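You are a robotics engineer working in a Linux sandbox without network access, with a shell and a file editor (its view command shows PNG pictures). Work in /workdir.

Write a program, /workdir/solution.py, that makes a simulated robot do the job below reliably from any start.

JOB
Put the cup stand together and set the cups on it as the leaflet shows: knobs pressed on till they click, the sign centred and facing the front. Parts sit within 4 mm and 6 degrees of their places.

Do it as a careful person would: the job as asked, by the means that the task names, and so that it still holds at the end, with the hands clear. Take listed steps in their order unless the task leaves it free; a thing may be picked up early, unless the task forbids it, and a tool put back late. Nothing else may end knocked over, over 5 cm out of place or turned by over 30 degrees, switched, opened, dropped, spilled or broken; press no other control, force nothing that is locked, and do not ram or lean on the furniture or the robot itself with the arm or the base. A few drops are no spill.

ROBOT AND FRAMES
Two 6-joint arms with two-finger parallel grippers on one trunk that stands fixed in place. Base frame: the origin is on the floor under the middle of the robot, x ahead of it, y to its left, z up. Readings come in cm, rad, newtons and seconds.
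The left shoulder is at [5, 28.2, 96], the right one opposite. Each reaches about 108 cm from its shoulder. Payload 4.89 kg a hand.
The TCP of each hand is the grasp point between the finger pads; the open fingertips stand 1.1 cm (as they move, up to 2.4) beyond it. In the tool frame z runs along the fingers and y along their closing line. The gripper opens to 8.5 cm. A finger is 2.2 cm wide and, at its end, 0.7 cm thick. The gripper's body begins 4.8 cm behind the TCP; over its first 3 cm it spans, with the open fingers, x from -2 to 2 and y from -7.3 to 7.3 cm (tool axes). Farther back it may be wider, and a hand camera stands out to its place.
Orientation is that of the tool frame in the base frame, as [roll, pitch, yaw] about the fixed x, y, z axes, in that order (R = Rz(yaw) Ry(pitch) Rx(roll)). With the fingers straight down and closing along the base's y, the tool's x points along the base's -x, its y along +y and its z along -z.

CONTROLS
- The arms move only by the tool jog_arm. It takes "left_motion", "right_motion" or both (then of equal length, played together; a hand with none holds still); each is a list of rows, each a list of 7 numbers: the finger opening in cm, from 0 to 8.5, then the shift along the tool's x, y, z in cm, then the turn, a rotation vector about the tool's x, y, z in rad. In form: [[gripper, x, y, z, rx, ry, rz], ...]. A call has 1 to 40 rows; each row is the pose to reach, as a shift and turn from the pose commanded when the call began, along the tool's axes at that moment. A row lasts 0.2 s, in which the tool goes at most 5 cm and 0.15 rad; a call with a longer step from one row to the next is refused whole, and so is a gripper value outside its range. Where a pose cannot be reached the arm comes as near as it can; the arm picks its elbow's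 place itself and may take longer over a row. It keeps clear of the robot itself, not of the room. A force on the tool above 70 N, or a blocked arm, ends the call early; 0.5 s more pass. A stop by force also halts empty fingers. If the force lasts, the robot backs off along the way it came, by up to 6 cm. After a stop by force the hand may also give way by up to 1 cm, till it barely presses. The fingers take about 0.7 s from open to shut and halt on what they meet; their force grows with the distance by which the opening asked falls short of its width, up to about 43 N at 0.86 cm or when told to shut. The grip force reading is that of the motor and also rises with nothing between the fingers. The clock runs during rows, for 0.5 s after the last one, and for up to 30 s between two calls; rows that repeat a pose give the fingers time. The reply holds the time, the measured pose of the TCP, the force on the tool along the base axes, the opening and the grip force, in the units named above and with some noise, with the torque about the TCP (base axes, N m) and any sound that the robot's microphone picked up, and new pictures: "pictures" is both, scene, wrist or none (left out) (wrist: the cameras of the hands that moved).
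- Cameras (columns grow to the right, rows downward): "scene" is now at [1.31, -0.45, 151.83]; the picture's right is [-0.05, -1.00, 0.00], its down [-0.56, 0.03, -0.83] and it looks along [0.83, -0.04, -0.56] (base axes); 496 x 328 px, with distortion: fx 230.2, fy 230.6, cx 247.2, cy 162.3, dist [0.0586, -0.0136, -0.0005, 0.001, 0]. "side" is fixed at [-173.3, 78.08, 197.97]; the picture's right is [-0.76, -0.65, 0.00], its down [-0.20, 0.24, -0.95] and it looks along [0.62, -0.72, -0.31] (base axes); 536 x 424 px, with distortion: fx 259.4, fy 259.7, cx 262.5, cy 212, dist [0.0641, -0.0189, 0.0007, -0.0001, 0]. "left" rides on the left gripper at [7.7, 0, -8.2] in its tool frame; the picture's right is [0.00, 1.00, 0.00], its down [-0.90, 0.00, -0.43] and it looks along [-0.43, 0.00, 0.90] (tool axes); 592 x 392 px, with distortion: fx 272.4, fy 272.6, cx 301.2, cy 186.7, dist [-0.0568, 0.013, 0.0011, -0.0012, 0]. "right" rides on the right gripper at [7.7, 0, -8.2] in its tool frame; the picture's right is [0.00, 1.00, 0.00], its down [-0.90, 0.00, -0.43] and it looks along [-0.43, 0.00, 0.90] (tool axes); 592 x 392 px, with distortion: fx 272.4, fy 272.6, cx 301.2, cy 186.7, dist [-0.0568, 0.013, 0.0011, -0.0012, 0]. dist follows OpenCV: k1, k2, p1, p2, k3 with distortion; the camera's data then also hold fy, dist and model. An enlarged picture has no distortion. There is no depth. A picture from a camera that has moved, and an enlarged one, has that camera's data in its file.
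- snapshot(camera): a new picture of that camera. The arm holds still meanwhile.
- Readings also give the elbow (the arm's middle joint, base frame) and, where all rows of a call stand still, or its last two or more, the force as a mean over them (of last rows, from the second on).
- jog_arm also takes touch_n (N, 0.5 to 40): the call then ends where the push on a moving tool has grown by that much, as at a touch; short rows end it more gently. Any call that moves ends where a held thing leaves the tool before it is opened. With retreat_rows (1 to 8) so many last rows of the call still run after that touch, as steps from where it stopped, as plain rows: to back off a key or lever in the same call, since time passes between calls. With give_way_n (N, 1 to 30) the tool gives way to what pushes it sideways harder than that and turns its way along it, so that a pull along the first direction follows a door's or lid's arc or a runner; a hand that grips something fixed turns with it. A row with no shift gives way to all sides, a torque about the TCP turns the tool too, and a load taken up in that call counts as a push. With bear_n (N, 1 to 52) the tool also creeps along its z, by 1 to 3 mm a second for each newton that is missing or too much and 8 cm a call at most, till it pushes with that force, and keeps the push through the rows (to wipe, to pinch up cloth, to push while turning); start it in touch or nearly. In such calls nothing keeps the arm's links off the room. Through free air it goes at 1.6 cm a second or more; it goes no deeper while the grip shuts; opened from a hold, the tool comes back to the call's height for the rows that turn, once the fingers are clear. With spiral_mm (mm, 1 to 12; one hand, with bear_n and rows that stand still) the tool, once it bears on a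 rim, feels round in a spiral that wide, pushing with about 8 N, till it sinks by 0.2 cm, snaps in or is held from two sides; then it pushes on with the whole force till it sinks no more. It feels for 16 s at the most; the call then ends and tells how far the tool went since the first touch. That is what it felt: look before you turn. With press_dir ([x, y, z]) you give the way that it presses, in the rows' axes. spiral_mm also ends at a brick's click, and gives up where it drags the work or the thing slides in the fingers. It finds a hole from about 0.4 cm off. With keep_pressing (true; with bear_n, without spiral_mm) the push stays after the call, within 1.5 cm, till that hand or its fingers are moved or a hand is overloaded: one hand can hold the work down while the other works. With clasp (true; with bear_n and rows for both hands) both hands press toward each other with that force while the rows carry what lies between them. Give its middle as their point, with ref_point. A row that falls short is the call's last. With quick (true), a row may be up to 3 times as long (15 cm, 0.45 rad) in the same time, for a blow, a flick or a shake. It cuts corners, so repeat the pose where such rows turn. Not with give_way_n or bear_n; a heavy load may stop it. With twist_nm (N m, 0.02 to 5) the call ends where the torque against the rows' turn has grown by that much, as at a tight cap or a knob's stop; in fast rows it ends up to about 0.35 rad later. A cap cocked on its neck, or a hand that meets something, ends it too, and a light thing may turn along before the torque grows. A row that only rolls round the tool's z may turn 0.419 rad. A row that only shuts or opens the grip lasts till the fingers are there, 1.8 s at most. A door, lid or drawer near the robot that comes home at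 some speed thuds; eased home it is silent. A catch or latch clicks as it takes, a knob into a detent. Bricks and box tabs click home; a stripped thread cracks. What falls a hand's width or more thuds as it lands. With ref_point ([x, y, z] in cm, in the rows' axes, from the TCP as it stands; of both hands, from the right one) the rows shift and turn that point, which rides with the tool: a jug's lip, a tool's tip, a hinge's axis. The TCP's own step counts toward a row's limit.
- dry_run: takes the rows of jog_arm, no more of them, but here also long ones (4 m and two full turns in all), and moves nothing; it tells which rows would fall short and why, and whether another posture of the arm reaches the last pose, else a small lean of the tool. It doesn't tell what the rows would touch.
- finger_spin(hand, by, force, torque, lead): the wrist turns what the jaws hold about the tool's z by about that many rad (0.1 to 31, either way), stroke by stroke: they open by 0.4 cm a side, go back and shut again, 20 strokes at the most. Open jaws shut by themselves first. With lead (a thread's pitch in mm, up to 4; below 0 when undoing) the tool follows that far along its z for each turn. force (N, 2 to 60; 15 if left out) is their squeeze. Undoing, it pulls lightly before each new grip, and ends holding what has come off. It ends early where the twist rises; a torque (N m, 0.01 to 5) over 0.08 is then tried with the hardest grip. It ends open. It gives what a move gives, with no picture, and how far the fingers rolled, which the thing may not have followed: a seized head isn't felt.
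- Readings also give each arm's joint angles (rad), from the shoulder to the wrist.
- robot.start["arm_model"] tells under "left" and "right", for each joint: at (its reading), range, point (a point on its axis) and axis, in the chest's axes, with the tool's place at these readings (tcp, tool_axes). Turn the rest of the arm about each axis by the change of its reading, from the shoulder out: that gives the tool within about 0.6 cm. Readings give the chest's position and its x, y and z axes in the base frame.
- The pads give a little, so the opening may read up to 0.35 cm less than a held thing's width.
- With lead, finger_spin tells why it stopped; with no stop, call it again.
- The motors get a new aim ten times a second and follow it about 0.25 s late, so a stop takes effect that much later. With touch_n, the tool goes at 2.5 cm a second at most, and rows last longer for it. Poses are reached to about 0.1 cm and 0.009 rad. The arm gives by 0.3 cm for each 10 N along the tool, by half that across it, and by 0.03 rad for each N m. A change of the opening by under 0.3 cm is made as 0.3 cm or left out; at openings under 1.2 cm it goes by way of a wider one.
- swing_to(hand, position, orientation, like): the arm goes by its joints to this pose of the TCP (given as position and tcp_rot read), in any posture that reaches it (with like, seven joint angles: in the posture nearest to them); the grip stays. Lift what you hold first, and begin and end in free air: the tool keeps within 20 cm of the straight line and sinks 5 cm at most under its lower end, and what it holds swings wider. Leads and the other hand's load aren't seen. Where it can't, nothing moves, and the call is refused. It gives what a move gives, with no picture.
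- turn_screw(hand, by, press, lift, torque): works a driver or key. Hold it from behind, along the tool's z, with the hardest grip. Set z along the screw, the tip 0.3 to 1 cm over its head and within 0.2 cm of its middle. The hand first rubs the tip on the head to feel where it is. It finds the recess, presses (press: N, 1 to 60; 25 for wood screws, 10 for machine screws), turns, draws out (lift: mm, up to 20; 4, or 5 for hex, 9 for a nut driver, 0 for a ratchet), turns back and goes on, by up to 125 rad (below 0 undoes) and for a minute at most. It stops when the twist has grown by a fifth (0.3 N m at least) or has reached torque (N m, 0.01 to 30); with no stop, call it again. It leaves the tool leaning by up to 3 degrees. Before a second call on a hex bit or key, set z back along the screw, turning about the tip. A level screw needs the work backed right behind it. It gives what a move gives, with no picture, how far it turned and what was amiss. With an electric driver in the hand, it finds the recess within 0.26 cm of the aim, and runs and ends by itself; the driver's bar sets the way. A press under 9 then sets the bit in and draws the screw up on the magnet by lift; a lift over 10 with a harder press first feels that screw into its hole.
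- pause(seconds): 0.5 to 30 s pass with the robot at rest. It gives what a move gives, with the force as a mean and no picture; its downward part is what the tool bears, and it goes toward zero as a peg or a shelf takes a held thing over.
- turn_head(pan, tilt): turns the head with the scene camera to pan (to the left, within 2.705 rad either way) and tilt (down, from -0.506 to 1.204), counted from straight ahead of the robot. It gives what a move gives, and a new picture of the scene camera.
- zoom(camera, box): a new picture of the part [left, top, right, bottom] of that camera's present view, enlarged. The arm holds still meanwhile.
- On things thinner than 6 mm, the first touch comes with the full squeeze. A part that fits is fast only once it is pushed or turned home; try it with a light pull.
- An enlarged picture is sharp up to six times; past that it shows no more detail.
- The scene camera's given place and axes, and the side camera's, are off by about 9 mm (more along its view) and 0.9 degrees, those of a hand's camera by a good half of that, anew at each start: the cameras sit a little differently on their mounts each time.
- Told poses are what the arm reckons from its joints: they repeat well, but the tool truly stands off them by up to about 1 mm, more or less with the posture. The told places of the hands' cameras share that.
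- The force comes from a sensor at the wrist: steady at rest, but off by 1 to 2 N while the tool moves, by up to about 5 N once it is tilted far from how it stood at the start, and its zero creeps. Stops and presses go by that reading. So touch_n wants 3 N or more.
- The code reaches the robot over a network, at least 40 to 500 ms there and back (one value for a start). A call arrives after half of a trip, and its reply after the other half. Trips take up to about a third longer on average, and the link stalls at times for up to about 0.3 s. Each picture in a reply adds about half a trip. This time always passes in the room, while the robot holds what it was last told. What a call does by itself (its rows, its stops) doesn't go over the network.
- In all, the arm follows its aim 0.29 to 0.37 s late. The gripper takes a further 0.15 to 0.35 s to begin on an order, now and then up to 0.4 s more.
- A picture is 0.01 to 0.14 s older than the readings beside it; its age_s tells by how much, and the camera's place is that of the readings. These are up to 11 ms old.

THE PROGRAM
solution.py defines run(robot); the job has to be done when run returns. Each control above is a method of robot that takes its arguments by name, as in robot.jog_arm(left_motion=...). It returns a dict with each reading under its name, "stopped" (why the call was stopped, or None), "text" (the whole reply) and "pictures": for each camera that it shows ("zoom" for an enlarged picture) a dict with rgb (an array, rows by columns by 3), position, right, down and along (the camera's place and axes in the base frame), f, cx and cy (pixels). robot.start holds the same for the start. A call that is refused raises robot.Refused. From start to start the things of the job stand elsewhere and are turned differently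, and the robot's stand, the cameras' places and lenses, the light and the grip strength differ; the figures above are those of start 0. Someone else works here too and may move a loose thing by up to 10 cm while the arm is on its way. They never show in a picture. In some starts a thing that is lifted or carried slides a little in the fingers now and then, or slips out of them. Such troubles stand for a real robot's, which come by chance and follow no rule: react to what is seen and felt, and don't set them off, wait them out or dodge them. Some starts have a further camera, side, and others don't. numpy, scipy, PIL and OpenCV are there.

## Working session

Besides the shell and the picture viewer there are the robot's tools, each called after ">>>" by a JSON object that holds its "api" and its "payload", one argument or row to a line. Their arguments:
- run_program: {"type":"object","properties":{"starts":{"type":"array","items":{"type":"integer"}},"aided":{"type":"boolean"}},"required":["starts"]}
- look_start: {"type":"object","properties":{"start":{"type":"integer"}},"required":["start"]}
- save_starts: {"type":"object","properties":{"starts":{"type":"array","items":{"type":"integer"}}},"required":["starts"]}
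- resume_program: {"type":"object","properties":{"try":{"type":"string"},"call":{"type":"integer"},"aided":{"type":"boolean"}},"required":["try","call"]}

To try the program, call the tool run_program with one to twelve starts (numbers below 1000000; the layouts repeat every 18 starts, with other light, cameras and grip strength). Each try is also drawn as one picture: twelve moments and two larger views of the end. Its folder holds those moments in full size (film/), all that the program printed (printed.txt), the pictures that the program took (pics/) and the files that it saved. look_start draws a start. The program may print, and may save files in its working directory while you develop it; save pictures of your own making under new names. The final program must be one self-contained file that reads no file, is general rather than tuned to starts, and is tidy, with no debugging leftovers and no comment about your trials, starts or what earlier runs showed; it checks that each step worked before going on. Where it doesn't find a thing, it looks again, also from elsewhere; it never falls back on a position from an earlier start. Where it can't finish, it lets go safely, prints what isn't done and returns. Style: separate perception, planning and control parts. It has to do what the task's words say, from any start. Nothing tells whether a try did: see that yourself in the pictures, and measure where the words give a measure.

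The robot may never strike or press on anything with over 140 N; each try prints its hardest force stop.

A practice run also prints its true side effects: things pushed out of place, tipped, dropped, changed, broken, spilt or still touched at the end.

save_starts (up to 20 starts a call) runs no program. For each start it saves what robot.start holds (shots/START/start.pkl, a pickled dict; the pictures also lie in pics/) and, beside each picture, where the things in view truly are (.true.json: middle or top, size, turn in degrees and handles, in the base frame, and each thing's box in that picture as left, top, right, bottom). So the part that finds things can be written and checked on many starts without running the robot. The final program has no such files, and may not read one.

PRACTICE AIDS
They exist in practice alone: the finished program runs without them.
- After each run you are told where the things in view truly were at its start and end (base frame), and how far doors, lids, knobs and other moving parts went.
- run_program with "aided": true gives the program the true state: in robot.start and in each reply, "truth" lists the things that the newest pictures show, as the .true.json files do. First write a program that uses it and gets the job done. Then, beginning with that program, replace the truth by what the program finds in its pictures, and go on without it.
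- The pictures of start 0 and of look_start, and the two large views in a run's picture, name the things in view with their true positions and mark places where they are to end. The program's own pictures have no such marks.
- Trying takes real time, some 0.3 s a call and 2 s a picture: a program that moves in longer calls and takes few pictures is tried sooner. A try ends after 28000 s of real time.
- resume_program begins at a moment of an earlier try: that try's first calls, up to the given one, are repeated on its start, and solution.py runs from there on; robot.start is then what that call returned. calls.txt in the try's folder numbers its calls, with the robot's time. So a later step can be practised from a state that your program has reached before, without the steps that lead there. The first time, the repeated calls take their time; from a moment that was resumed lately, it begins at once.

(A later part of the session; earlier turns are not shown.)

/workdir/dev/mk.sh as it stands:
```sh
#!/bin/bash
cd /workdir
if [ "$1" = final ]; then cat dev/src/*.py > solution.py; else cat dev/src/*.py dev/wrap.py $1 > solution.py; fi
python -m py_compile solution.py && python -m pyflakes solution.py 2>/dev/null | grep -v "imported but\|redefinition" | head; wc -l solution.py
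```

```bash
cd /workdir; cat dev/src/g_control.py dev/src/f2_views.py; cat dev/wrap.py; cat dev/t_low.py
```

```text
# =============================================================================
# CONTROL
# =============================================================================

TOUCH = 5.0
CREEP = 0.12
STILL = np.zeros(6)


class Setback(Exception):
    """A step did not work; it may be tried again after a new look."""


class Hand:
    """One arm with its gripper and its camera."""

    def __init__(self, robot, side):
        self.robot, self.side, self.arm = robot, side, Arm(side)
        self.lens = robot.start["pictures"][side]
        self.grip = WIDE
        self.mount, self.table_tint = np.eye(4), None
        self.load = self.hold = self.transfer = None
        self.sounds = ""
        self.read(robot.start)

    def read(self, reply):
        rotation = Rotation.from_euler("xyz", reply[f"{self.side}_tcp_rot"]).as_matrix()
        self.pose = pose(reply[f"{self.side}_position"], rotation)
        self.opening = reply[f"{self.side}_opening"]
        self.force, self.torque = (np.array(reply[f"{self.side}_wrist_{name}"]) for name in ("force", "torque"))
        self.stopped = reply.get("stopped")
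        self.sounds += reply.get("heard") or ""
        if self.load:
            self.load.pose = self.pose @ self.hold

    def holds(self):
        """Whether the fingers stand as far apart as the part is wide.  They close further on a knob's rounded top."""
        give = 0.125 if self.transfer.thing.shape is KNOB else 0.4
        return -give < self.opening - self.transfer.grip.width < self.transfer.grip.leeway

    def pads(self):
        """The pose at which the pads touch what they hold."""
        return self.pose @ shift(z=fingertip(self.opening) - 0.6)

    def body(self):
        """The gripper and what it holds, in the tool's frame."""
        if self.load:
            return gripper(self.opening) + self.load.shape.solid.moved(self.hold)
        return gripper(self.opening) + fingers(self.grip)

    def jog(self, rows, **options):
        rows = [[float(self.grip), *map(float, row)] for row in rows]
        try:
            self.read(self.robot.jog_arm(**{f"{self.side}_motion": rows}, pictures="none", **options))
        except self.robot.Refused as refusal:
            raise Setback(f"a move was refused: {refusal}") from refusal
        return not self.stopped

    def follow(self, poses, **options):
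        """Goes through the poses, one to a row.  False if something stopped it."""
        poses = list(poses) + [poses[-1]] * (not options)
        while poses:
            rows = []
            while poses and len(rows) < 40 and (not rows or norm(rows[-1][3:]) < 2.4):
                step = inverse(self.pose) @ poses.pop(0)
                rows.append(np.append(step[:3, 3], turn_vector(step[:3, :3])))
            if not self.jog(rows, **options):
                return False
        return True

    def move(self, goal, step=2.0, **options):
        """Goes straight to the pose, so far in each row."""
        return self.follow(self.arm.glide(self.pose, goal, step), **options)

    def rise(self, height, step=1.0):
        return self.move(shift(z=height) @ self.pose, step)

    def settle(self, goal):
        """Goes to a pose near by, and makes up for what the foot of the load then lacks."""
        for _ in range(3):
            self.move(goal, 0.3)
            if apart(self.pose @ self.hold, goal @ self.hold) < 0.035:
                break

    def sink(self, depth):
        """Goes straight down so far.  False if it met something first."""
        return depth < 0.05 or self.move(shift(z=-depth) @ self.pose, CREEP, touch_n=TOUCH)

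    def creep(self, depth):
        """The same in small steps, to stop at a push that is too light to turn the load between the pads."""
        force, torque = self.force, self.torque
        for _ in range(round(depth / CREEP)):
            self.rise(-CREEP)
            if self.force[2] - force[2] > 4 or abs((self.torque - torque) @ self.pose[:3, 1]) > 0.22:
                return False
        return True

    def set_fingers(self, opening):
        self.grip = opening
        self.jog([STILL])

    def press(self, force, seconds=0.4, **options):
        """Bears straight down with that force."""
        down = [float(value) for value in -self.pose[2, :3]]
        self.jog([STILL] * round(seconds / 0.2), bear_n=force, press_dir=down, **options)

    def picture(self, points=None):
        """A new picture from this hand's camera, enlarged around the points if there are any."""
        box = None if points is None else zoom_box(self.lens, self.pose @ CAMERA, points)
        if box:
            data = self.robot.zoom(camera=self.side, box=box)["pictures"]["zoom"]
        else:
            data = self.robot.snapshot(camera=self.side)["pictures"][self.side]
        return Picture(data, self)


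# ---- Where to look from ----

SAFE_HEIGHT = 114.0
CHECK_VIEWS = ((0, 28, 0.2), (-1.2, 30, 0.2), (1.0, 30, 0.3))
BASE_VIEWS = ((0, 36, 0.15), (-1.3, 38, 0.1), (1.2, 40, 0.1), (-0.6, 42, 0.6))


def rest_pose(arm):
    return hand_pose((50, 42 * arm.outward, SAFE_HEIGHT), 0, 0.25)


def survey_poses(arm):
    return [hand_pose((58, 42 * arm.outward - 5, SAFE_HEIGHT), 0, 0.25),
            hand_pose((62, 14 * arm.outward - 5, SAFE_HEIGHT), 0, 0.2)]


def search_views(arm, centre):
    """Further views of the table on this arm's side: the point, yaw, distance and tilt of each."""
    spots = (((-12, 8), 0.9), ((8, 25), -0.9), ((-12, 35), 0), ((10, 5), -1.2))
    return [(centre + (x, y * arm.outward, 0), yaw, 40, 0.1) for (x, y), yaw in spots]


def view_pose(arm, point, yaw, distance, tilt, floor):
    """A pose from which the camera looks at the point, leaning as far as reach needs and staying above the floor."""
    for lean in np.arange(0, 0.9, 0.1):
        away = unit(np.append(point[:2] - arm.shoulder[:2], 0))
        rotation = turn(np.cross(away, UP) * lean) @ hand_pose((0, 0, 0), yaw * arm.outward, tilt)[:3, :3]
        sight = rotation @ CAMERA[:3, :3] @ unit((0, -0.2, 1))
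        place = pose(point - distance * sight - rotation @ CAMERA[:3, 3], rotation)
        place[:3, 3] += sight / sight[2] * max(floor - gripper(WIDE).moved(place).corners()[:, 2].min(), 0)
        if arm.slack(place) > 2:
            break
    return arm.drawn_in(place)


# ======== DEV ========
import os, time, pickle, traceback, sys
from PIL import Image
np.set_printoptions(precision=2, suppress=True, linewidth=200)
_LOG = open("dev.log", "w"); _N = [0, 0]; _JOB = []; _Q = [False]
def _log(*a): print(*a, file=_LOG, flush=True)
def _six(T): return np.r_[T[:3, 3], np.degrees(turn_vector(T[:3, :3]))]
class _Robot:
    def __init__(s, r): s._r = r; s.start = r.start; s.Refused = r.Refused
    def __getattr__(s, k):
        f = getattr(s._r, k)
        def g(*a, **kw):
            r = f(*a, **kw); _N[0] += 1
            if k == "jog_arm":
                side = "left" if "left_motion" in kw else "right"; m = kw[side + "_motion"]
                o = {a: b for a, b in kw.items() if "motion" not in a and a not in ("pictures", "press_dir")}
                extra = {a: b for a, b in r.items() if not a.startswith(("left_", "right_", "chest", "head")) and a not in ("t", "text", "pictures", "stopped", "truth") and "joints allow" not in a and "stopped in" not in a}
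                _log(f" {'~' if _Q[0] else '#'}{_N[0]} t{r['t']:.0f} {side[0]} n{len(m)} g{m[-1][0]:.1f}", o or "", "->", np.array(r[side + "_position"]), "op", r[side + "_opening"], "F", r[side + "_wrist_force"], "T", r[side + "_wrist_torque"], (r["stopped"] or "").split("; the commanded")[0].replace("the force on the tool changed by as much as was asked", "TOUCH"), extra or "")
            elif k not in ("zoom", "snapshot"): _log(f" #{_N[0]} {k}", kw, r.get("stopped"))
            return r
        return g
def _overlay(p, things, others):
    im = (255 * np.clip(p.rgb * (110 / p.rgb.mean()) / 255, 0, 1) ** .8).astype(np.uint8); k = 900 / im.shape[1]
    im = cv2.resize(im, None, fx=k, fy=k, interpolation=cv2.INTER_CUBIC)
    r = visible_edges(things, others, p, p.pose[:3, 3])
    for u in p.pixels(r[:, MID]) if len(r) else []:
        cv2.circle(im, tuple(int(v) for v in np.round(((u + .5) * k - .5) * 16)), 24, (0, 255, 0), -1, cv2.LINE_AA, 4)
    return im
def _dump(things): return [(t.shape.name, t.pose.copy(), t.colour) for t in things]
_track, _fit, _last = track, fit, [None]
def fit(*a, **k):
    _last[0] = _fit(*a, **k); return _last[0]
def track(scene, things, pictures, spread, slack, pivot=None, guesses=()):
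    before = things[0].pose.copy(); P = before if pivot is None else pivot.copy()
    ok = _track(scene, things, pictures, spread, slack, pivot, guesses); m = _last[0]; _N[1] += 1
    if guesses and ok: m = _fit(things, pictures, (.01,) * 3 + (.001,) * 3, .1, scene.others(*things))
    name = f"f{_N[1]:03d}_{things[0].shape.name.replace(' ', '')}"
    _log(f"  {name} #{_N[0]} sup {m.support:.2f}/{m.weakest:.2f} n {m.seen:.0f} d", _six(inverse(P) @ (things[0].pose @ inverse(before) if ok else m.motion) @ P), "OK" if ok else "BAD")
    shown = things if ok else [t.moved(m.motion) for t in things]
    Image.fromarray(_overlay(pictures[-1], shown, scene.others(*things))).save(name + ".jpg", quality=80)
    return ok
_tl = track_load
def track_load(scene, thing, pictures, pads):
    before = thing.pose.copy(); ok = _tl(scene, thing, pictures, pads); _N[1] += 1
    m = _fit([thing], pictures, (.01,) * 3 + (.001,) * 3, .1, scene.others(thing), pads)
    name = f"f{_N[1]:03d}_held{thing.shape.name}"
    _log(f"  {name} #{_N[0]} sup {m.support:.2f}/{m.weakest:.2f} n {m.seen:.0f} d", _six(inverse(pads) @ thing.pose @ inverse(before) @ pads), "OK" if ok else "BAD")
    Image.fromarray(_overlay(pictures[-1], [thing], scene.others(thing))).save(name + ".jpg", quality=80)
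    return ok
_lower = Job.lower
def _low(self, hand, home, depth):
    _Q[0] = True; a = hand.pose @ hand.hold; n = _N[0]
    try: h = _lower(self, hand, home, depth)
    finally: _Q[0] = False
    b = home @ hand.hold
    _log(f"  peck #{n}-{_N[0]} at", (a[:3, 3] - b[:3, 3]) @ self.scene.base.pose[:3, :3], f"h {h:.2f} end", ((hand.pose @ hand.hold)[:3, 3] - b[:3, 3]) @ self.scene.base.pose[:3, :3], "F", hand.force, f"Ty {hand.torque @ hand.pose[:3, 1]:.2f}", "T" if hand.stopped else "")
    return h
Job.lower = _low
def _trace(name):
    f = getattr(Job, name)
    def g(self, *a, **k):
        d = []
        for x in a:
            if isinstance(x, Transfer): d.append(f"{x.thing.name} {x.hand.side} cost {x.cost:.1f} grip {x.grip.pose[:3, 3]} tilt {math.acos(min(1, -x.grip.pose[2, 2])):.2f}")
            if isinstance(x, Seat): d.append(f"{x.name} {x.pose[:3, 3]}")
            if isinstance(x, np.ndarray) and x.shape == (4, 4): d.append(str(x[:3, 3]))
        _log(name.upper(), *d)
        if name == "search" and self.scene.last_seen: _save(self)
        if name == "insert": home = self.aim(*a); place = self.scene.place_of(a[1]); hold = a[0].hold.copy(); n0 = _N[0]
        try:
            r = f(self, *a, **k)
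            if name == "insert": _log("  SEATED", a[1].shape.name, a[0].side, r, _N[0] - n0, (a[0].pose[:3, 3] - home[:3, 3]) @ place[:3, :3], "toolx", (home[:3, 0] @ place[:3, :3]))
            if name == "insert" and not r: _SET.append(f"#{_N[0]} retry {a[1].name}")
        except Setback as e:
            if not hasattr(e, "told"):
                e.told = 1; _log("SETBACK", e); _SET.append(f"#{_N[0]} {e}"[:100])
                if len([s for s in _SET if "retry" not in s]) > _MAXSET: raise RuntimeError("too many setbacks")
            raise
        if name in ("fill", "survey", "look_again"): _save(self)
        if name in ("survey", "look_again"): _log("  things", len(self.scene.things), "missing", sorted({s.name for s in self.scene.seats if missing(self.scene, s)}), "empty", sum(not s.part for s in self.scene.seats))
        if name == "survey": _log("  base", _six(self.scene.base.pose), [_six(h.mount) for h in self.hands])
        if name == "fill" and a[0].shape in (POST, SIGN): _log("  misfit", np.array(misfit(a[0].part, self.scene.place_of(a[0]))) * (1, 57.3) if a[0].part else None)
        return r
    setattr(Job, name, g)
_SET = []
def _save(job):
    sc = job.scene
    pickle.dump(dict(table=sc.table, bare=sc.bare, height=sc.height, centre=sc.centre, leaflet=sc.leaflet and sc.leaflet.pose, things=_dump(sc.things), last_seen=sc.last_seen,
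                     parts=[sc.things.index(s.part) if s.part else None for s in sc.seats], base=sc.things.index(sc.base),
                     hands=[(h.mount, h.table_tint, h.lens, h.grip) for h in job.hands], n=_N[0]), open(f"state_{_N[0]}.pkl", "wb"))
def _restore(job, path):
    D = pickle.load(open(path, "rb")); sc = job.scene = Scene(D["height"]); sc.table = D["table"]; sc.centre = D["centre"]; sc.bare = D["bare"]
    names = {s.name: s for s in (BASE, SIDE, SHELF, KNOB, POST, SIGN, CUP, RACK, HOLDER)}
    sc.leaflet = Thing(LEAFLET, D["leaflet"]); sc.things = [Thing(names[n], rigid(P), c) for n, P, c in D["things"]]; sc.base = sc.things[D["base"]]
    for s, k in zip(sc.seats, D["parts"]): s.part = None if k is None else sc.things[k]
    for h, (m, t, l, g) in zip(job.hands, D["hands"]): h.mount, h.table_tint, h.lens, h.grip = m, t, l, g
    _N[0] = D["n"]
_RESUME = None; _MAXSET = 6
for _n in ("survey", "take", "lift", "set_aside", "place_base", "fill", "line_up", "insert", "put_down", "lay_down", "bring", "search", "sits_well", "look_again", "find_strays", "look_from_higher", "hand_over"):
    if hasattr(Job, _n): _trace(_n)
_init = Job.__init__
def _new(self, robot):
    if _RESUME: robot.start = dict(robot.start, pictures={"left": None, "right": None})
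    _init(self, robot); _JOB.append(self)
    if _RESUME: _restore(self, _RESUME)
Job.__init__ = _new
_run = run
def run(robot):
    t0 = time.time()
    try: _run(_Robot(robot))
    except Exception:
        _log(traceback.format_exc()); print(traceback.format_exc()[-150:])
    sc = _JOB[0].scene
    print("calls", _N[0], "real", round(time.time() - t0), "setbacks", _SET)
    if sc and sc.things: pickle.dump((sc.table, sc.leaflet and sc.leaflet.pose, _dump(sc.things), [h.mount for h in _JOB[0].hands]), open("scene.pkl", "wb"))
_ident = identify
def identify(scene, thing, pictures):
    a = _six(thing.pose); r = _ident(scene, thing, pictures); _log("  identify", thing.name, a, "->", _six(thing.pose), r); return r
_face = face_shows
def face_shows(*a):
    r = _face(*a); _log("  face", r); return r
_gone = is_gone
def is_gone(scene, thing, pictures):
    r = _gone(scene, thing, pictures); _log("  gone?", thing.name, thing.pose[:3, 3], f"{_last[0].support:.2f} {_last[0].seen:.0f}", r); return r
exec(open('/workdir/dev/off.py').read())
import os
RUNS=[f'023_start{k}' for k in (164,165,166,167,168,169)]+[f'024_start{k}' for k in range(170,182)]
if len(sys.argv)>2: RUNS=[r for r in RUNS if r[-3:] in sys.argv[2:]] if sys.argv[2] not in 'ab' else RUNS[sys.argv[2]=='b'::2]
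def draw(im,th,col):
    for P,h in zip(th.solid().poses,th.solid().halves):
        c=cv2.convexHull(px(Solid(P[None],h[None]).corners())); cv2.fillConvexPoly(im,c,col)
def px(p): return np.round(np.c_[(62-p[:,1])*4,(112-p[:,0])*4]).astype(np.int32)
def carry(sc,t,depth):
    a=t.hand.arm; body=gripper(t.grip.width)+t.thing.shape.solid.moved(inverse(t.grip.pose))
    s,g=shift(z=lift_out(t.thing))@t.start@t.grip.pose,shift(z=depth+HOVER)@t.goal@t.grip.pose
    t0=time.time()
    r=a.route(s,g,body,sc.obstacles(t.thing),2,sc.hazard)
    if r is None: return None,None,0,0
    h=np.array([body.moved(p).corners()[:,2].min()-sc.height for p in r])
    return np.array(r)[:,:3,3],h,min(a.clearance(p,body,sc.obstacles(t.thing)) for p in r[:-2] or r),time.time()-t0
ims=[]; stats=collections.defaultdict(list)
for run in RUNS:
    f=min(glob.glob(f'/workdir/runs/{run}/state_*.pkl'),key=lambda f:int(f.split('_')[-1][:-4])); sc,_=load_state(f)
    t0=time.time(); g=plan_site(sc,ARMS); way=in_the_way(sc,g); im=np.full((230,520,3),255,np.uint8)
    im[:]=200; cv2.fillConvexPoly(im,px(sc.table),(255,255,255))
    cv2.polylines(im,[cv2.convexHull(px(apply(g,BASE.corners)))],True,(160,120,60))
    for th in sc.things: draw(im,th,{KNOB:(0,0,0),CUP:(0,170,0),RACK:(190,190,230),HOLDER:(190,190,230),BASE:(230,200,150)}.get(th.shape,(150,90,40)))
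    later=sc.foreseen(g,sc.steps[2][-1]); out=[]
    def note(kind,t,depth,col):
        p,h,gap,dt=carry(sc,t,depth)
        if p is None: out.append(kind+'NOROUTE'); return
        early=h[:10].mean(); stats[kind].append((h.max(),early,len(h),gap,dt)); out.append(f'{kind}{early:.0f}/{h.max():.0f}')
        if col:
            for a,b,z in zip(px(p),px(p)[1:],h[1:]): cv2.line(im,tuple(map(int,a)),tuple(map(int,b)),col if z<7.5 else (255,0,0),1)
            cv2.circle(im,tuple(map(int,px(p)[-1])),4,col,1)
    for th in sorted(sc.loose(sc.steps[2][-1]),key=lambda t:t.pose[0,3]):
        if not(th in way or taking_cost(later,ARMS,th,th.pose)>6): continue
        t1=time.time(); t=plan_parking(sc,ARMS,th,swept(sc.base,g),later); stats['tpark'].append((time.time()-t1,)*5)
        if not t: out.append('NOPARK'); continue
        note('p',t,0,(0,0,255)); th.pose=t.goal
    sc.base.pose=g
    for seat in sc.seats if sys.argv[1]=='all' else []:
        t=plan_seat(sc,ARMS,seat,sc.loose(seat))
        if not t:
            t=min(filter(None,[plan_stopover(sc,ARMS,x,seat) for x in sc.loose(seat)]),key=lambda t:t.cost,default=None)
            if not t: out.append(seat.name+' NONE'); continue
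            t.thing.pose=t.goal; out.append('STOP'); t=plan_transfer(sc,ARMS,sc.loose(seat),g@seat.pose,seat.depth)
        note(seat.shape.name[:2],t,seat.depth,(0,160,200) if seat.shape is KNOB else None)
        t.thing.pose=t.goal; seat.part=t.thing
    cv2.putText(im,run[-3:],(5,20),0,.6,(0,0,0)); ims.append(im)
    print(run[-3:],' '.join(out),round(time.time()-t0),'s',flush=True)
for k,v in stats.items(): v=np.array(v); print(k,len(v),'top,early,rows,gap,time: mean',v.mean(0),'max',v.max(0),'min gap',v[:,3].min().round(2))
sheet(ims,3,f'/tmp/low_{sys.argv[2] if len(sys.argv)>2 else ""}.png')
```

```bash
cd /workdir; dev/mk.sh; (OMP_NUM_THREADS=1 timeout 560 python dev/t_low.py all 164 166 174 > /tmp/l1.txt 2>&1 &); OMP_NUM_THREADS=1 timeout 560 python dev/t_low.py all 176 178 180 > /tmp/l2.txt 2>&1; sleep 5; cat /tmp/l1.txt /tmp/l2.txt
```

```text
2716 solution.py
164 p6/6 p6/6 si6/6 si14/25 sh4/17 sh11/17 sh13/18 kn12/18 kn13/18 kn11/14 kn11/14 kn9/11 kn9/11 po12/17 po7/20 si13/24 cu13/17 cu13/17 cu11/13 cu11/13 cu9/10 cu9/10 61 s
166 p4/4 p4/4 p6/6 p4/4 p6/6 p4/4 si6/6 si13/25 sh4/17 sh13/17 sh6/18 kn7/18 kn12/18 kn6/14 kn5/14 kn5/8 kn9/11 po12/17 po8/16 si13/24 cu12/17 cu13/17 cu11/13 cu5/15 cu9/10 cu9/10 97 s
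174 p5/6 p5/6 si6/6 si13/20 sh4/17 sh11/17 sh13/18 kn12/18 kn12/18 kn11/14 kn10/14 kn9/11 kn9/11 po12/17 po6/6 si13/24 cu13/17 cu13/17 cu11/13 cu5/13 cu4/10 cu8/10 80 s
tpark 10 top,early,rows,gap,time: mean [6.11 6.11 6.11 6.11 6.11] max [13.44 13.44 13.44 13.44 13.44] min gap 2.99
p 10 top,early,rows,gap,time: mean [ 5.24  4.9  16.    2.34  0.21] max [ 5.8   5.71 26.    2.81  0.28] min gap 1.95
si 9 top,early,rows,gap,time: mean [17.88 10.7  29.22  2.09  0.28] max [25.3  13.74 35.    2.57  0.51] min gap 0.8
sh 9 top,early,rows,gap,time: mean [17.2   8.9  48.78  2.66  0.29] max [17.7  12.88 59.    4.11  0.57] min gap 1.73
kn 18 top,early,rows,gap,time: mean [14.03  9.61 23.06  1.96  0.14] max [17.7  12.9  39.    2.59  0.22] min gap 0.95
po 6 top,early,rows,gap,time: mean [15.57  9.63 64.17  1.1   1.32] max [20.3  12.36 91.    1.4   4.65] min gap 0.8
cu 18 top,early,rows,gap,time: mean [13.28  9.75 36.11  1.19  0.48] max [16.7  12.59 50.    2.3   0.68] min gap 0.52
176 p4/4 p4/4 p4/4 p2/3 p4/4 p4/6 si7/8 si14/25 sh13/17 sh6/17 sh4/18 kn7/18 kn12/18 kn4/14 kn5/14 kn5/11 kn8/12 po12/16 po7/20 si13/24 cu13/17 cu13/17 cu10/13 cu5/13 cu9/10 cu5/10 93 s
178 p4/4 p4/4 p4/4 p4/4 p6/6 p4/4 si6/6 si13/25 sh12/17 sh4/17 sh7/18 kn5/18 kn12/18 kn4/14 kn10/14 kn10/12 kn9/11 po12/17 po8/16 si13/24 cu11/17 cu13/17 cu10/13 cu4/15 cu9/10 cu9/10 93 s
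180 p4/4 p4/4 p6/6 p2/2 p4/4 p4/4 si6/6 si14/25 sh4/17 sh11/17 sh6/18 kn7/18 kn12/18 kn5/14 kn5/14 kn8/12 kn8/14 po12/17 po8/16 si13/24 cu13/17 cu4/17 cu11/13 cu4/15 cu9/10 cu5/10 114 s
tpark 18 top,early,rows,gap,time: mean [7.12 7.12 7.12 7.12 7.12] max [16.6 16.6 16.6 16.6 16.6] min gap 2.76
p 18 top,early,rows,gap,time: mean [ 4.42  4.17 16.89  2.21  0.23] max [ 5.8   5.71 30.    3.1   0.36] min gap 0.89
si 9 top,early,rows,gap,time: mean [18.6  11.05 30.11  2.    0.29] max [25.3  13.74 36.    2.57  0.49] min gap 0.84
sh 9 top,early,rows,gap,time: mean [17.2   7.56 43.56  2.19  0.25] max [17.7  12.59 51.    3.34  0.41] min gap 1.69
kn 18 top,early,rows,gap,time: mean [14.62  7.66 28.39  1.78  0.17] max [17.7  12.21 38.    2.93  0.36] min gap 0.52
po 6 top,early,rows,gap,time: mean [17.14 10.13 70.67  1.38  1.2 ] max [20.36 12.35 84.    1.4   1.66] min gap 1.3
cu 18 top,early,rows,gap,time: mean [13.37  8.65 40.39  1.08  0.52] max [16.7  12.59 55.    2.3   0.96] min gap 0.52
```

```bash
cd /workdir; cat dev/src/a_geometry.py dev/src/b_parts.py
```

```text
"""Puts the cup stand together and sets the cups on it.

Lengths are in cm, angles in rad, forces in N.  A pose is a 4 x 4 matrix.
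The file has five parts: geometry, perception, planning, control and the job.
"""
import collections
import contextlib
import copy
import functools
import itertools
import math
from dataclasses import dataclass, field

import cv2
import numpy as np
from scipy.spatial.transform import Rotation

# =============================================================================
# GEOMETRY
# =============================================================================

UP = np.array([0.0, 0.0, 1.0])
QUARTER = math.pi / 2


def pose(position=(0, 0, 0), rotation=None):
    matrix = np.eye(4)
    matrix[:3, 3] = position
    if rotation is not None:
        matrix[:3, :3] = rotation
    return matrix


def turn(vector):
    """The rotation matrix of a rotation vector."""
    return cv2.Rodrigues(np.asarray(vector, float))[0]


def turn_vector(rotation):
    return Rotation.from_matrix(rotation).as_rotvec()


def twist(vector):
    """The pose of a shift and a rotation vector."""
    return pose(vector[:3], turn(vector[3:6]))


def shift(x=0.0, y=0.0, z=0.0):
    return pose((x, y, z))


def upright(x, y, z, yaw=0.0):
    return pose((x, y, z), turn((0, 0, yaw)))


def inverse(matrix):
    return pose(-matrix[:3, :3].T @ matrix[:3, 3], matrix[:3, :3].T)


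def rigid(matrix):
    """The pose without the skew that rounding leaves."""
    u, _, v = np.linalg.svd(matrix[:3, :3])
    return pose(matrix[:3, 3], u @ v)


def apply(matrix, points):
    return np.asarray(points, float) @ matrix[:3, :3].T + matrix[:3, 3]


def about(pivot, motion):
    """The motion, given in the pivot's frame, in the frame of the room."""
    return pivot @ motion @ inverse(pivot)


def yaw_of(matrix):
    return math.atan2(matrix[1, 0], matrix[0, 0])


def lean_of(matrix):
    return math.acos(np.clip(matrix[2, 2], -1, 1))


def wrap(angle, period=2 * math.pi):
    return (angle + period / 2) % period - period / 2


def norm(vector):
    return float(np.linalg.norm(vector))


def unit(vectors):
    vectors = np.asarray(vectors, float)
    return vectors / np.maximum(np.linalg.norm(vectors, axis=-1, keepdims=True), 1e-9)


def apart(a, b):
    """The distance between two poses, seen from above."""
    return norm(a[:2, 3] - b[:2, 3])


@dataclass
class Solid:
    """A union of boxes: the poses of their middles and their half sizes."""
    poses: np.ndarray
    halves: np.ndarray

    @staticmethod
    def of(*spans):
        """From the x, y and z ranges of each box."""
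        spans = np.array(spans, float).reshape(-1, 3, 2)
        poses = np.tile(np.eye(4), (len(spans), 1, 1))
        poses[:, :3, 3] = spans.mean(2)
        return Solid(poses, np.abs(spans[..., 1] - spans[..., 0]) / 2)

    @staticmethod
    def round(radius, low, high):
        """An eight-sided stand-in for an upright cylinder."""
        bar = Solid.of(((-radius, radius), (-0.414 * radius, 0.414 * radius), (low, high)))
        return Solid.union(bar.moved(upright(0, 0, 0, k * math.pi / 4)) for k in range(4))

    @staticmethod
    def union(solids):
        solids = [Solid.of(), *solids]
        return Solid(np.concatenate([s.poses for s in solids]), np.concatenate([s.halves for s in solids]))

    def __add__(self, other):
        return Solid.union((self, other))

    def moved(self, matrix):
        return Solid(matrix @ self.poses, self.halves)

    def grown(self, margin):
        return Solid(self.poses, self.halves + margin)

    def corners(self):
        signs = np.array(list(itertools.product((-1, 1), repeat=3)))
        arms = np.einsum("nij,nkj->nki", self.poses[:, :3, :3], signs * self.halves[:, None])
        return (arms + self.poses[:, None, :3, 3]).reshape(-1, 3)

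    def contains(self, points):
        local = (points - self.poses[:, None, :3, 3]) @ self.poses[:, :3, :3]
        return (np.abs(local) <= self.halves[:, None]).all(-1).any(0)

    def hides(self, eye, points):
        """For each point, whether a box lies between it and the eye."""
        start = np.einsum("ni,nij->nj", eye - self.poses[:, :3, 3], self.poses[:, :3, :3])[:, None]
        ray = (points - eye) @ self.poses[:, :3, :3]
        ray = np.where(np.abs(ray) < 1e-9, 1e-9, ray)
        a, b = (-self.halves[:, None] - start) / ray, (self.halves[:, None] - start) / ray
        enter, leave = np.minimum(a, b).max(-1), np.maximum(a, b).min(-1)
        return ((enter < leave) & (enter < 1) & (leave > 0)).any(0)

    def gap(self, other, enough=5.0):
        """The clearance from another solid, below zero where they overlap."""
        def extent(solid):
            return np.einsum("nij,nj->ni", np.abs(solid.poses[:, :3, :3]), solid.halves)

        offset = other.poses[None, :, :3, 3] - self.poses[:, None, :3, 3]
        i, j = np.nonzero((np.abs(offset) - extent(self)[:, None] - extent(other)[None]).max(-1) < enough)
        if not len(i):
            return enough
        a, b = self.poses[i, :3, :3], other.poses[j, :3, :3]
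        a_rows, b_rows = a.transpose(0, 2, 1), b.transpose(0, 2, 1)
        axes = unit(np.hstack([a_rows, b_rows, np.cross(a_rows[:, :, None], b_rows[:, None]).reshape(-1, 9, 3)]))
        split = (np.abs(axes @ offset[i, j, :, None]) - np.abs(axes @ a) @ self.halves[i, :, None]
                 - np.abs(axes @ b) @ other.halves[j, :, None])[..., 0]
        split[np.linalg.norm(axes, axis=2) < 0.5] = -np.inf
        return min(enough, float(split.max(1).min()))


# An edge sample is one row: its middle, half of its extent, the normals of the
# two faces that meet there, a vector to its outer side, the tone of that side
# (1 lighter, -1 darker, 0 either) and its weight.
MID, EXTENT, FACE_A, FACE_B, OUTWARD = (slice(k, k + 3) for k in range(0, 15, 3))
TONE, WEIGHT = 15, 16


def edge(a, b, face_a, face_b, outward=None, tone=0, weight=1.0, step=0.8):
    a, b = np.array(a, float), np.array(b, float)
    length = norm(b - a)
    count = max(1, round(length / step))
    trim = min(0.12 / length, 0.2)
    rows = np.zeros((count, 17))
    rows[:, MID] = a + (trim + (np.arange(count)[:, None] + 0.5) / count * (1 - 2 * trim)) * (b - a)
    rows[:, EXTENT] = (b - a) * (1 - 2 * trim) / count * 0.45
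    rows[:, FACE_A], rows[:, FACE_B] = face_a, face_b
    rows[:, OUTWARD] = unit(np.add(face_a, face_b) if outward is None else outward)
    rows[:, TONE], rows[:, WEIGHT] = tone, weight
    return rows


def prism_edges(outline, axis, low, high, tone=0, step=0.8, bevel=0.0):
    """Edges of an anticlockwise outline that is drawn out along a coordinate axis."""
    def lift(point, height):
        return np.roll([height, *point], axis)

    rows = []
    outline = np.array(outline, float)
    ways = unit(np.roll(outline, -1, 0) - outline)
    faces = [lift((way[1], -way[0]), 0) for way in ways]
    for k, (a, b) in enumerate(zip(outline, np.roll(outline, -1, 0))):
        for height, sign in ((low, -1), (high, 1)):
            rows.append(edge(lift(a, height), lift(b, height), faces[k], lift((0, 0), sign), None, tone, 1, step))
        if ways[k - 1, 0] * ways[k, 1] > ways[k - 1, 1] * ways[k, 0]:
            rows.append(edge(lift(a, low), lift(a, high), faces[k - 1], faces[k], None, tone, 1, step))
    rows = np.vstack(rows)
    rows[:, MID] -= bevel * rows[:, OUTWARD]
    return rows


def box_edges(x, y, z, **options):
    return prism_edges([(x[0], y[0]), (x[1], y[0]), (x[1], y[1]), (x[0], y[1])], 2, *z, **options)


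def stress_ends(rows, axis):
    """Splits the samples across a long part in three, as they alone tell where it is lengthwise."""
    across = rows[:, EXTENT][:, axis] == 0
    thirds = np.repeat(rows[across], 3, 0)
    thirds[:, MID] += np.tile((-0.8, 0, 0.8), across.sum())[:, None] * thirds[:, EXTENT]
    thirds[:, EXTENT] /= 2
    return np.vstack([rows[~across], thirds])


def hollow_edges(x, y, z, weight=1.0, step=0.8):
    """The rim of a dark rectangular hollow in an upward face."""
    corners = np.array([(x[0], y[0], z), (x[1], y[0], z), (x[1], y[1], z), (x[0], y[1], z)], float)
    return np.vstack([edge(a, b, UP, UP, np.cross(b - a, UP), 1, weight, step)
                      for a, b in zip(corners, np.roll(corners, -1, 0))])


def ring_edges(centre, radius, wall=0, cap=1, tone=0, weight=1.0, count=20):
    """A level circle: on a flat face, or where a cap meets a wall that faces outward."""
    angles = (np.arange(count) + 0.5) * 2 * math.pi / count
    out = np.stack([np.cos(angles), np.sin(angles), 0 * angles], 1)
    rows = np.zeros((count, 17))
    rows[:, MID] = np.array(centre) + radius * out
    rows[:, EXTENT] = np.cross(UP, out) * radius * 2 / count
    rows[:, FACE_A] = cap * UP
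    rows[:, FACE_B] = out if wall else cap * UP
    rows[:, OUTWARD], rows[:, TONE], rows[:, WEIGHT] = out, tone, weight
    return rows


def lathe_edges(centre, profile, eye, tone=0, weight=1.0, count=24):
    """The outline, seen from the eye, of a body turned from (radius, height) pairs; hollow stretches are left out."""
    angles = np.arange(48) * 2 * math.pi / 48
    circle = np.stack([np.cos(angles), np.sin(angles), 0 * angles], 1)
    points = np.vstack([np.array(centre) + radius * circle + height * UP for radius, height in profile])
    along = unit(points.mean(0) - eye)
    across = unit(np.cross(along, (0.3, 0.5, 0.1)))
    frame = np.array([across, np.cross(along, across), along])
    seen = (points - eye) @ frame.T
    flat = seen[:, :2] / seen[:, 2:] * 1000
    order = cv2.convexHull(flat.astype(np.float32), returnPoints=False)[:, 0]
    order = np.append(order, order[0])
    way = np.append(0, np.cumsum(np.linalg.norm(np.diff(flat[order], axis=0), axis=1)))

    def at(offset):
        marks = (np.arange(count) + 0.5 + offset) / count * way[-1]
        return np.stack([np.interp(marks, way, points[order, k]) for k in range(3)], 1)

    rows = np.zeros((count, 17))
    rows[:, MID], rows[:, EXTENT] = at(0), (at(0.3) - at(-0.3)) / 2
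    rows[:, FACE_A] = rows[:, FACE_B] = -along
    outward = unit(np.cross(rows[:, EXTENT], rows[:, MID] - eye))
    rows[:, OUTWARD] = outward * np.sign((outward * (rows[:, MID] - points.mean(0))).sum(1))[:, None]
    rows[:, TONE], rows[:, WEIGHT] = tone, weight
    x, y, z = (rows[:, MID] - centre).T
    radii, heights = np.transpose(profile)
    return rows[np.hypot(x, y) < np.interp(z, heights, radii) + 0.04]


def moved_edges(rows, matrix):
    rows = rows.copy()
    rows[:, :TONE] = (rows[:, :TONE].reshape(-1, 3) @ matrix[:3, :3].T).reshape(-1, TONE)
    rows[:, MID] += matrix[:3, 3]
    return rows


@dataclass(eq=False)
class Shape:
    """A part's form in its own frame, whose origin is the middle of its underside."""
    name: str
    solid: Solid
    edges: np.ndarray = field(default_factory=lambda: np.zeros((0, 17)))
    lathes: list = field(default_factory=list)
    screen: Solid = None
    symmetry: int = 1

    def __post_init__(self):
        self.screen = self.screen or self.solid.grown(-0.06)
        self.corners = self.solid.corners()

    def outline(self, place, eye):
        """The edge samples that show from the eye while the part is at that place."""
        eye = apply(inverse(place), eye)
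        rows = np.vstack([self.edges] + [lathe_edges(c, profile, eye, *rest) for c, profile, *rest in self.lathes])
        sight = unit(eye - rows[:, MID])
        a, b = (rows[:, FACE_A] * sight).sum(1), (rows[:, FACE_B] * sight).sum(1)
        crease = (a > 0) & (b > 0) & ((rows[:, FACE_A] * rows[:, FACE_B]).sum(1) < 0.9)
        keep = (np.maximum(a, b) > 0) & ~(crease & (np.minimum(a, b) < 0.25))
        rows[crease, TONE] = 0
        rows[crease, WEIGHT] *= 0.3
        return moved_edges(rows[keep & ~self.screen.hides(eye, rows[:, MID])], place)


@dataclass(eq=False)
class Thing:
    shape: Shape
    pose: np.ndarray
    colour: str = ""

    @property
    def name(self):
        return f"{self.colour} {self.shape.name}".strip()

    def solid(self):
        return self.shape.solid.moved(self.pose)

    def corners(self):
        return apply(self.pose, self.shape.corners)

    def middle(self):
        corners = self.shape.corners
        return apply(self.pose, (corners.min(0) + corners.max(0)) / 2)

    def is_fallen(self):
        return lean_of(self.pose) > 0.4

    def moved(self, motion):
        return Thing(self.shape, motion @ self.pose, self.colour)


# ---- The kit.  In every part's frame, y points to the back of the stand. ----

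STEPS = ((-6.0, 3.0), (0.0, 6.5), (6.0, 10.0))
PEG_RADIUS, PEG_HEIGHT = 0.4, 2.2
SLOT_DEPTH = 2.25


def make_base():
    size = ((-13.5, 13.5), (-11.75, 11.75), (0, 2))
    edges = [box_edges(*size, bevel=0.01)]
    for x in (-10, 10):
        edges.append(hollow_edges((x - 0.82, x + 0.82), (-10.52, 7.52), 2))
        edges.append(hollow_edges((x - 0.82, x + 0.82), (8.88, 10.52), 2, step=0.5))
    return Shape("base", Solid.of(size), np.vstack(edges))


def make_side():
    outline = [(-9, 0), (9, 0)] + [(y + end, top) for y, top in STEPS[::-1] for end in (3, -3)]
    treads = [edge((-0.7, y + end, top), (0.7, y + end, top), UP, UP, (0, end, 0), step=0.3)
              for y, top in STEPS for end in (-2.98, 2.98)]
    edges = np.vstack([prism_edges(outline, 0, -0.8, 0.8, bevel=0.02), *treads])
    body = Solid.of(*[((-0.8, 0.8), (y - 3, 9), (0, top)) for y, top in STEPS])
    pegs = Solid.of(*[((-0.4, 0.4), (y - 0.4, y + 0.4), (top, top + PEG_HEIGHT)) for y, top in STEPS])
    profile = [(PEG_RADIUS, 0), (PEG_RADIUS, PEG_HEIGHT - 0.3), (0.22, PEG_HEIGHT)]
    lathes = [((0, y, top), profile, -1, 1.0, 14) for y, top in STEPS]
    return Shape("side", body + pegs, edges, lathes, body.grown(-0.06) + pegs.grown(-0.14))


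def make_shelf():
    size = ((-13, 13), (-2.8, 2.8), (0, 1.2))
    edges = [box_edges(*size, tone=-1, bevel=0.02)]
    for sign in (-1, 1):
        edges.append(ring_edges((10 * sign, 0, 1.2), 0.43, tone=1, count=10))
        edges.append(ring_edges((4 * sign, 0, 1.2), 1.625, weight=0.6))
    return Shape("shelf", Solid.of(size), np.vstack(edges), symmetry=2)


def make_knob():
    profile = [(0.89, 0), (0.89, 1.6), (0.86, 1.75), (0.77, 1.88), (0.65, 1.97), (0.5, 2.0)]
    return Shape("knob", Solid.round(0.9, 0, 2), lathes=[((0, 0, 0), profile, 1)],
                 screen=Solid.round(0.7, 0.05, 1.8), symmetry=24)


def make_post():
    outline = [(-0.8, 0), (0.8, 0), (0.8, 19), (0.28, 19), (0.28, 19 - SLOT_DEPTH),
               (-0.28, 19 - SLOT_DEPTH), (-0.28, 19), (-0.8, 19)]
    across = (-0.8, 0.8)
    solid = Solid.of((across, across, (0, 19 - SLOT_DEPTH)), (across, (-0.8, -0.28), (0, 19)),
                     (across, (0.28, 0.8), (0, 19)))
    return Shape("post", solid, stress_ends(prism_edges(outline, 0, *across, bevel=0.03, step=0.7), 2), symmetry=2)


def make_sign():
    section, front = ((-0.25, 0.25), (0, 5.5)), (0, -1, 0)
    border = [edge((x + 0.05 * side, -0.25, 0.5), (x + 0.05 * side, -0.25, 5), front, front, (side, 0, 0), 1, step=0.5)
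              for x in (-12.06, 12.06) for side in (-1, 1)]
    edges = np.vstack([stress_ends(box_edges((-12.45, 12.45), *section, bevel=0.01), 0), *border])
    return Shape("sign", Solid.of(((-12.5, 12.5), *section)), edges)


def make_cup():
    profile = [(1.48, 0), (1.48, 0.35), (2.2, 1.3), (2.5, 3.0), (2.48, 3.1), (2.38, 3.2)]
    near_lip = ring_edges((0, 0, 3.17), 2.21, wall=1, cap=0, count=30)
    return Shape("cup", Solid.round(2.5, 0, 3.2), near_lip, [((0, 0, 0), profile, 0, 1.0, 48)],
                 Solid.round(1.75, 1.0, 2.6), symmetry=24)


def make_block(name, size):
    return Shape(name, Solid.of(size), box_edges(*size))


BASE, SIDE, SHELF, KNOB, POST, SIGN, CUP = (
    make_base(), make_side(), make_shelf(), make_knob(), make_post(), make_sign(), make_cup())
RACK = make_block("rack", ((-5.2, 5.2), (-16, 10), (0, 2.5)))
HOLDER = make_block("sign holder", ((-13.5, 13.5), (-1.8, 1.8), (0, 1.8)))
LEAFLET_FOOT = make_block("leaflet", ((-21.5, 21.5), (-2, 2), (0, 0.4)))
LEAFLET = Shape("leaflet", Solid.of(((-21, 21), (0, 4), (0, 30))).moved(pose((0, -2, 0), turn((-0.4, 0, 0)))))

# What comes packed in the rack and in the holder, and where.
PACKED = {
    RACK: [(SIDE, shift(x, 0, 1.5)) for x in (-2.8, 2.8)] + [(POST, shift(x, -13, 0.5)) for x in (-2.8, 2.8)],
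    HOLDER: [(SIGN, shift(0, 0, 0.6))],
}


def resting(shape, roll=0.0, pitch=0.0, spin=0.0):
    """The pose in which the part, turned so, lies on a level surface with its middle over the origin."""
    place = pose(rotation=turn((roll, pitch, 0)) @ turn((0, 0, spin)))
    corners = apply(place, shape.corners)
    return shift(*-(corners.min(0) + corners.max(0))[:2] / 2, -corners[:, 2].min()) @ place


# The ways in which a part may come to lie besides upright.
FALLEN = {
    SIDE: [resting(SIDE, pitch=QUARTER), resting(SIDE, pitch=-QUARTER)],
    SHELF: [resting(SHELF, pitch=math.pi)],
    KNOB: [resting(KNOB, pitch=QUARTER)],
    POST: [resting(POST, pitch=QUARTER), resting(POST, pitch=QUARTER, spin=QUARTER)],
    SIGN: [resting(SIGN, roll=-QUARTER), resting(SIGN, roll=QUARTER)],
    CUP: [shift(z=-0.45) @ resting(CUP, pitch=1.4), resting(CUP, pitch=math.pi)],
}


@dataclass(eq=False)
class Seat:
    """Where the leaflet puts a part, in the frame of the base, and how deep it goes in.

    A part that leans by more than the seat allows has caught on its rim.
    """
    shape: Shape
    pose: np.ndarray
    depth: float
    colour: str = ""
    lean: float = 0.06
    part: Thing = None

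    @property
    def name(self):
        return f"{self.colour} {self.shape.name}".strip()


def leaflet_steps():
    """The steps of the leaflet, each a list of seats."""
    shelves = [shift(0, y - 1.5, 1.2 + top) for y, top in STEPS]
    steps = [
        [Seat(SIDE, shift(x, -1.5, 1.2), 0.8, lean=0.023) for x in (-10, 10)],
        [Seat(SHELF, shelf, PEG_HEIGHT) for shelf in shelves],
        [Seat(KNOB, shelf @ shift(x, 0, 1.2), 1.0) for shelf in shelves[::-1] for x in (-10, 10)],
        [Seat(POST, shift(x, 9.7, 0.4), 1.6) for x in (-10, 10)],
        [Seat(SIGN, shift(0, 9.7, 19.4 - SLOT_DEPTH), SLOT_DEPTH)],
    ]
    for colour, shelf in zip(("red", "white", "green"), shelves[::-1]):
        steps.append([Seat(CUP, shelf @ shift(x, 0, 0.8), 0.4, colour) for x in (-4, 4)])
    return steps


# ---- The robot ----

SHOULDERS = {"left": np.array([6.0, 42.0, 96.0]), "right": np.array([6.0, -42.0, 96.0])}
UPPER_ARM, FOREARM, WRIST_OFFSET, WRIST_LINK, HAND_LENGTH = 42.5, 39.2, 13.4, 10.0, 24.2
ROLL_LIMIT, SIDEWAYS_LIMIT = 2.95, 0.87
WIDE = 8.5
FINGERS_DOWN = np.diag([-1.0, 1.0, -1.0])
CAMERA = pose((7.68, 0, -8.13), np.array([[0, -0.9032, -0.4293], [1, 0, 0], [0, -0.4293, 0.9032]]))


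def fingertip(opening):
    """How far the fingers reach beyond the TCP."""
    return math.sqrt(5.7 ** 2 - (opening / 2 - 0.63) ** 2) - 3.3


def fingers(opening):
    half, tip = opening / 2, fingertip(opening)
    knuckle = max(half + 3.3, 5.2)
    spans = [((-2, 2), (-3.8, 3.8), (-8, -4.8))]
    for sign in (-1, 1):
        spans += [((-1.1, 1.1), (sign * half, sign * (half + 0.75)), (tip - 0.7, tip)),
                  ((-1.1, 1.1), (sign * half, sign * (half + 1.3)), (tip - 4, tip - 0.7)),
                  ((-1.4, 1.4), (sign * half, sign * (1.1 * half + 2.9)), (tip - 5.8, tip - 3.9)),
                  ((-2, 2), (sign * min(half, 3), sign * knuckle), (tip - 8, tip - 5.8)),
                  ((-2, 2), (sign * min(half, 3), sign * 7), (-8.5, tip - 8))]
    return Solid.of(*spans)


def pad_edges(opening):
    """The edges of the finger pads that the hand's own camera sees."""
    half, tip = opening / 2, fingertip(opening)
    x, y, z = np.eye(3)
    rows = np.vstack([
        edge((1.08, half + 0.17, tip - 3.5), (1.08, half + 0.17, tip - 0.4), x, x, -y, -1, step=0.4),
        edge((1.08, half + 0.72, tip - 3.5), (1.08, half + 0.72, tip - 0.4), x, x, y, step=0.4),
        edge((1.08, half + 0.15, tip - 0.28), (1.08, half + 0.75, tip - 0.28), x, x, z, step=0.15),
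        edge((1.08, half + 0.15, tip - 3.71), (1.08, half + 0.75, tip - 3.71), x, x, -z, -1, step=0.15),
        edge((-1.05, half, tip - 3.4), (-1.05, half, tip - 0.7), x, x, -x, 1, step=0.4)])
    return np.vstack([rows, moved_edges(rows, np.diag([1, -1, 1, 1]))])


HAND_BODY = Solid.of(((-3.8, 3.8), (-3.8, 3.8), (-24, -8)), ((-5.6, -3.3), (-2, 2), (-12.5, -8.2)),
                     ((6.5, 10.1), (-1.9, 1.9), (-11.4, -7.6)), ((3.7, 7), (-0.6, 0.6), (-13, -10)))


def gripper(opening):
    return fingers(opening) + HAND_BODY


def hand_pose(position, yaw=0.0, tilt=0.0):
    """Fingers down, then swung by the tilt away from the camera's side, then turned by the yaw."""
    return pose(position, turn((0, 0, yaw)) @ FINGERS_DOWN @ turn((0, -tilt, 0)))
```

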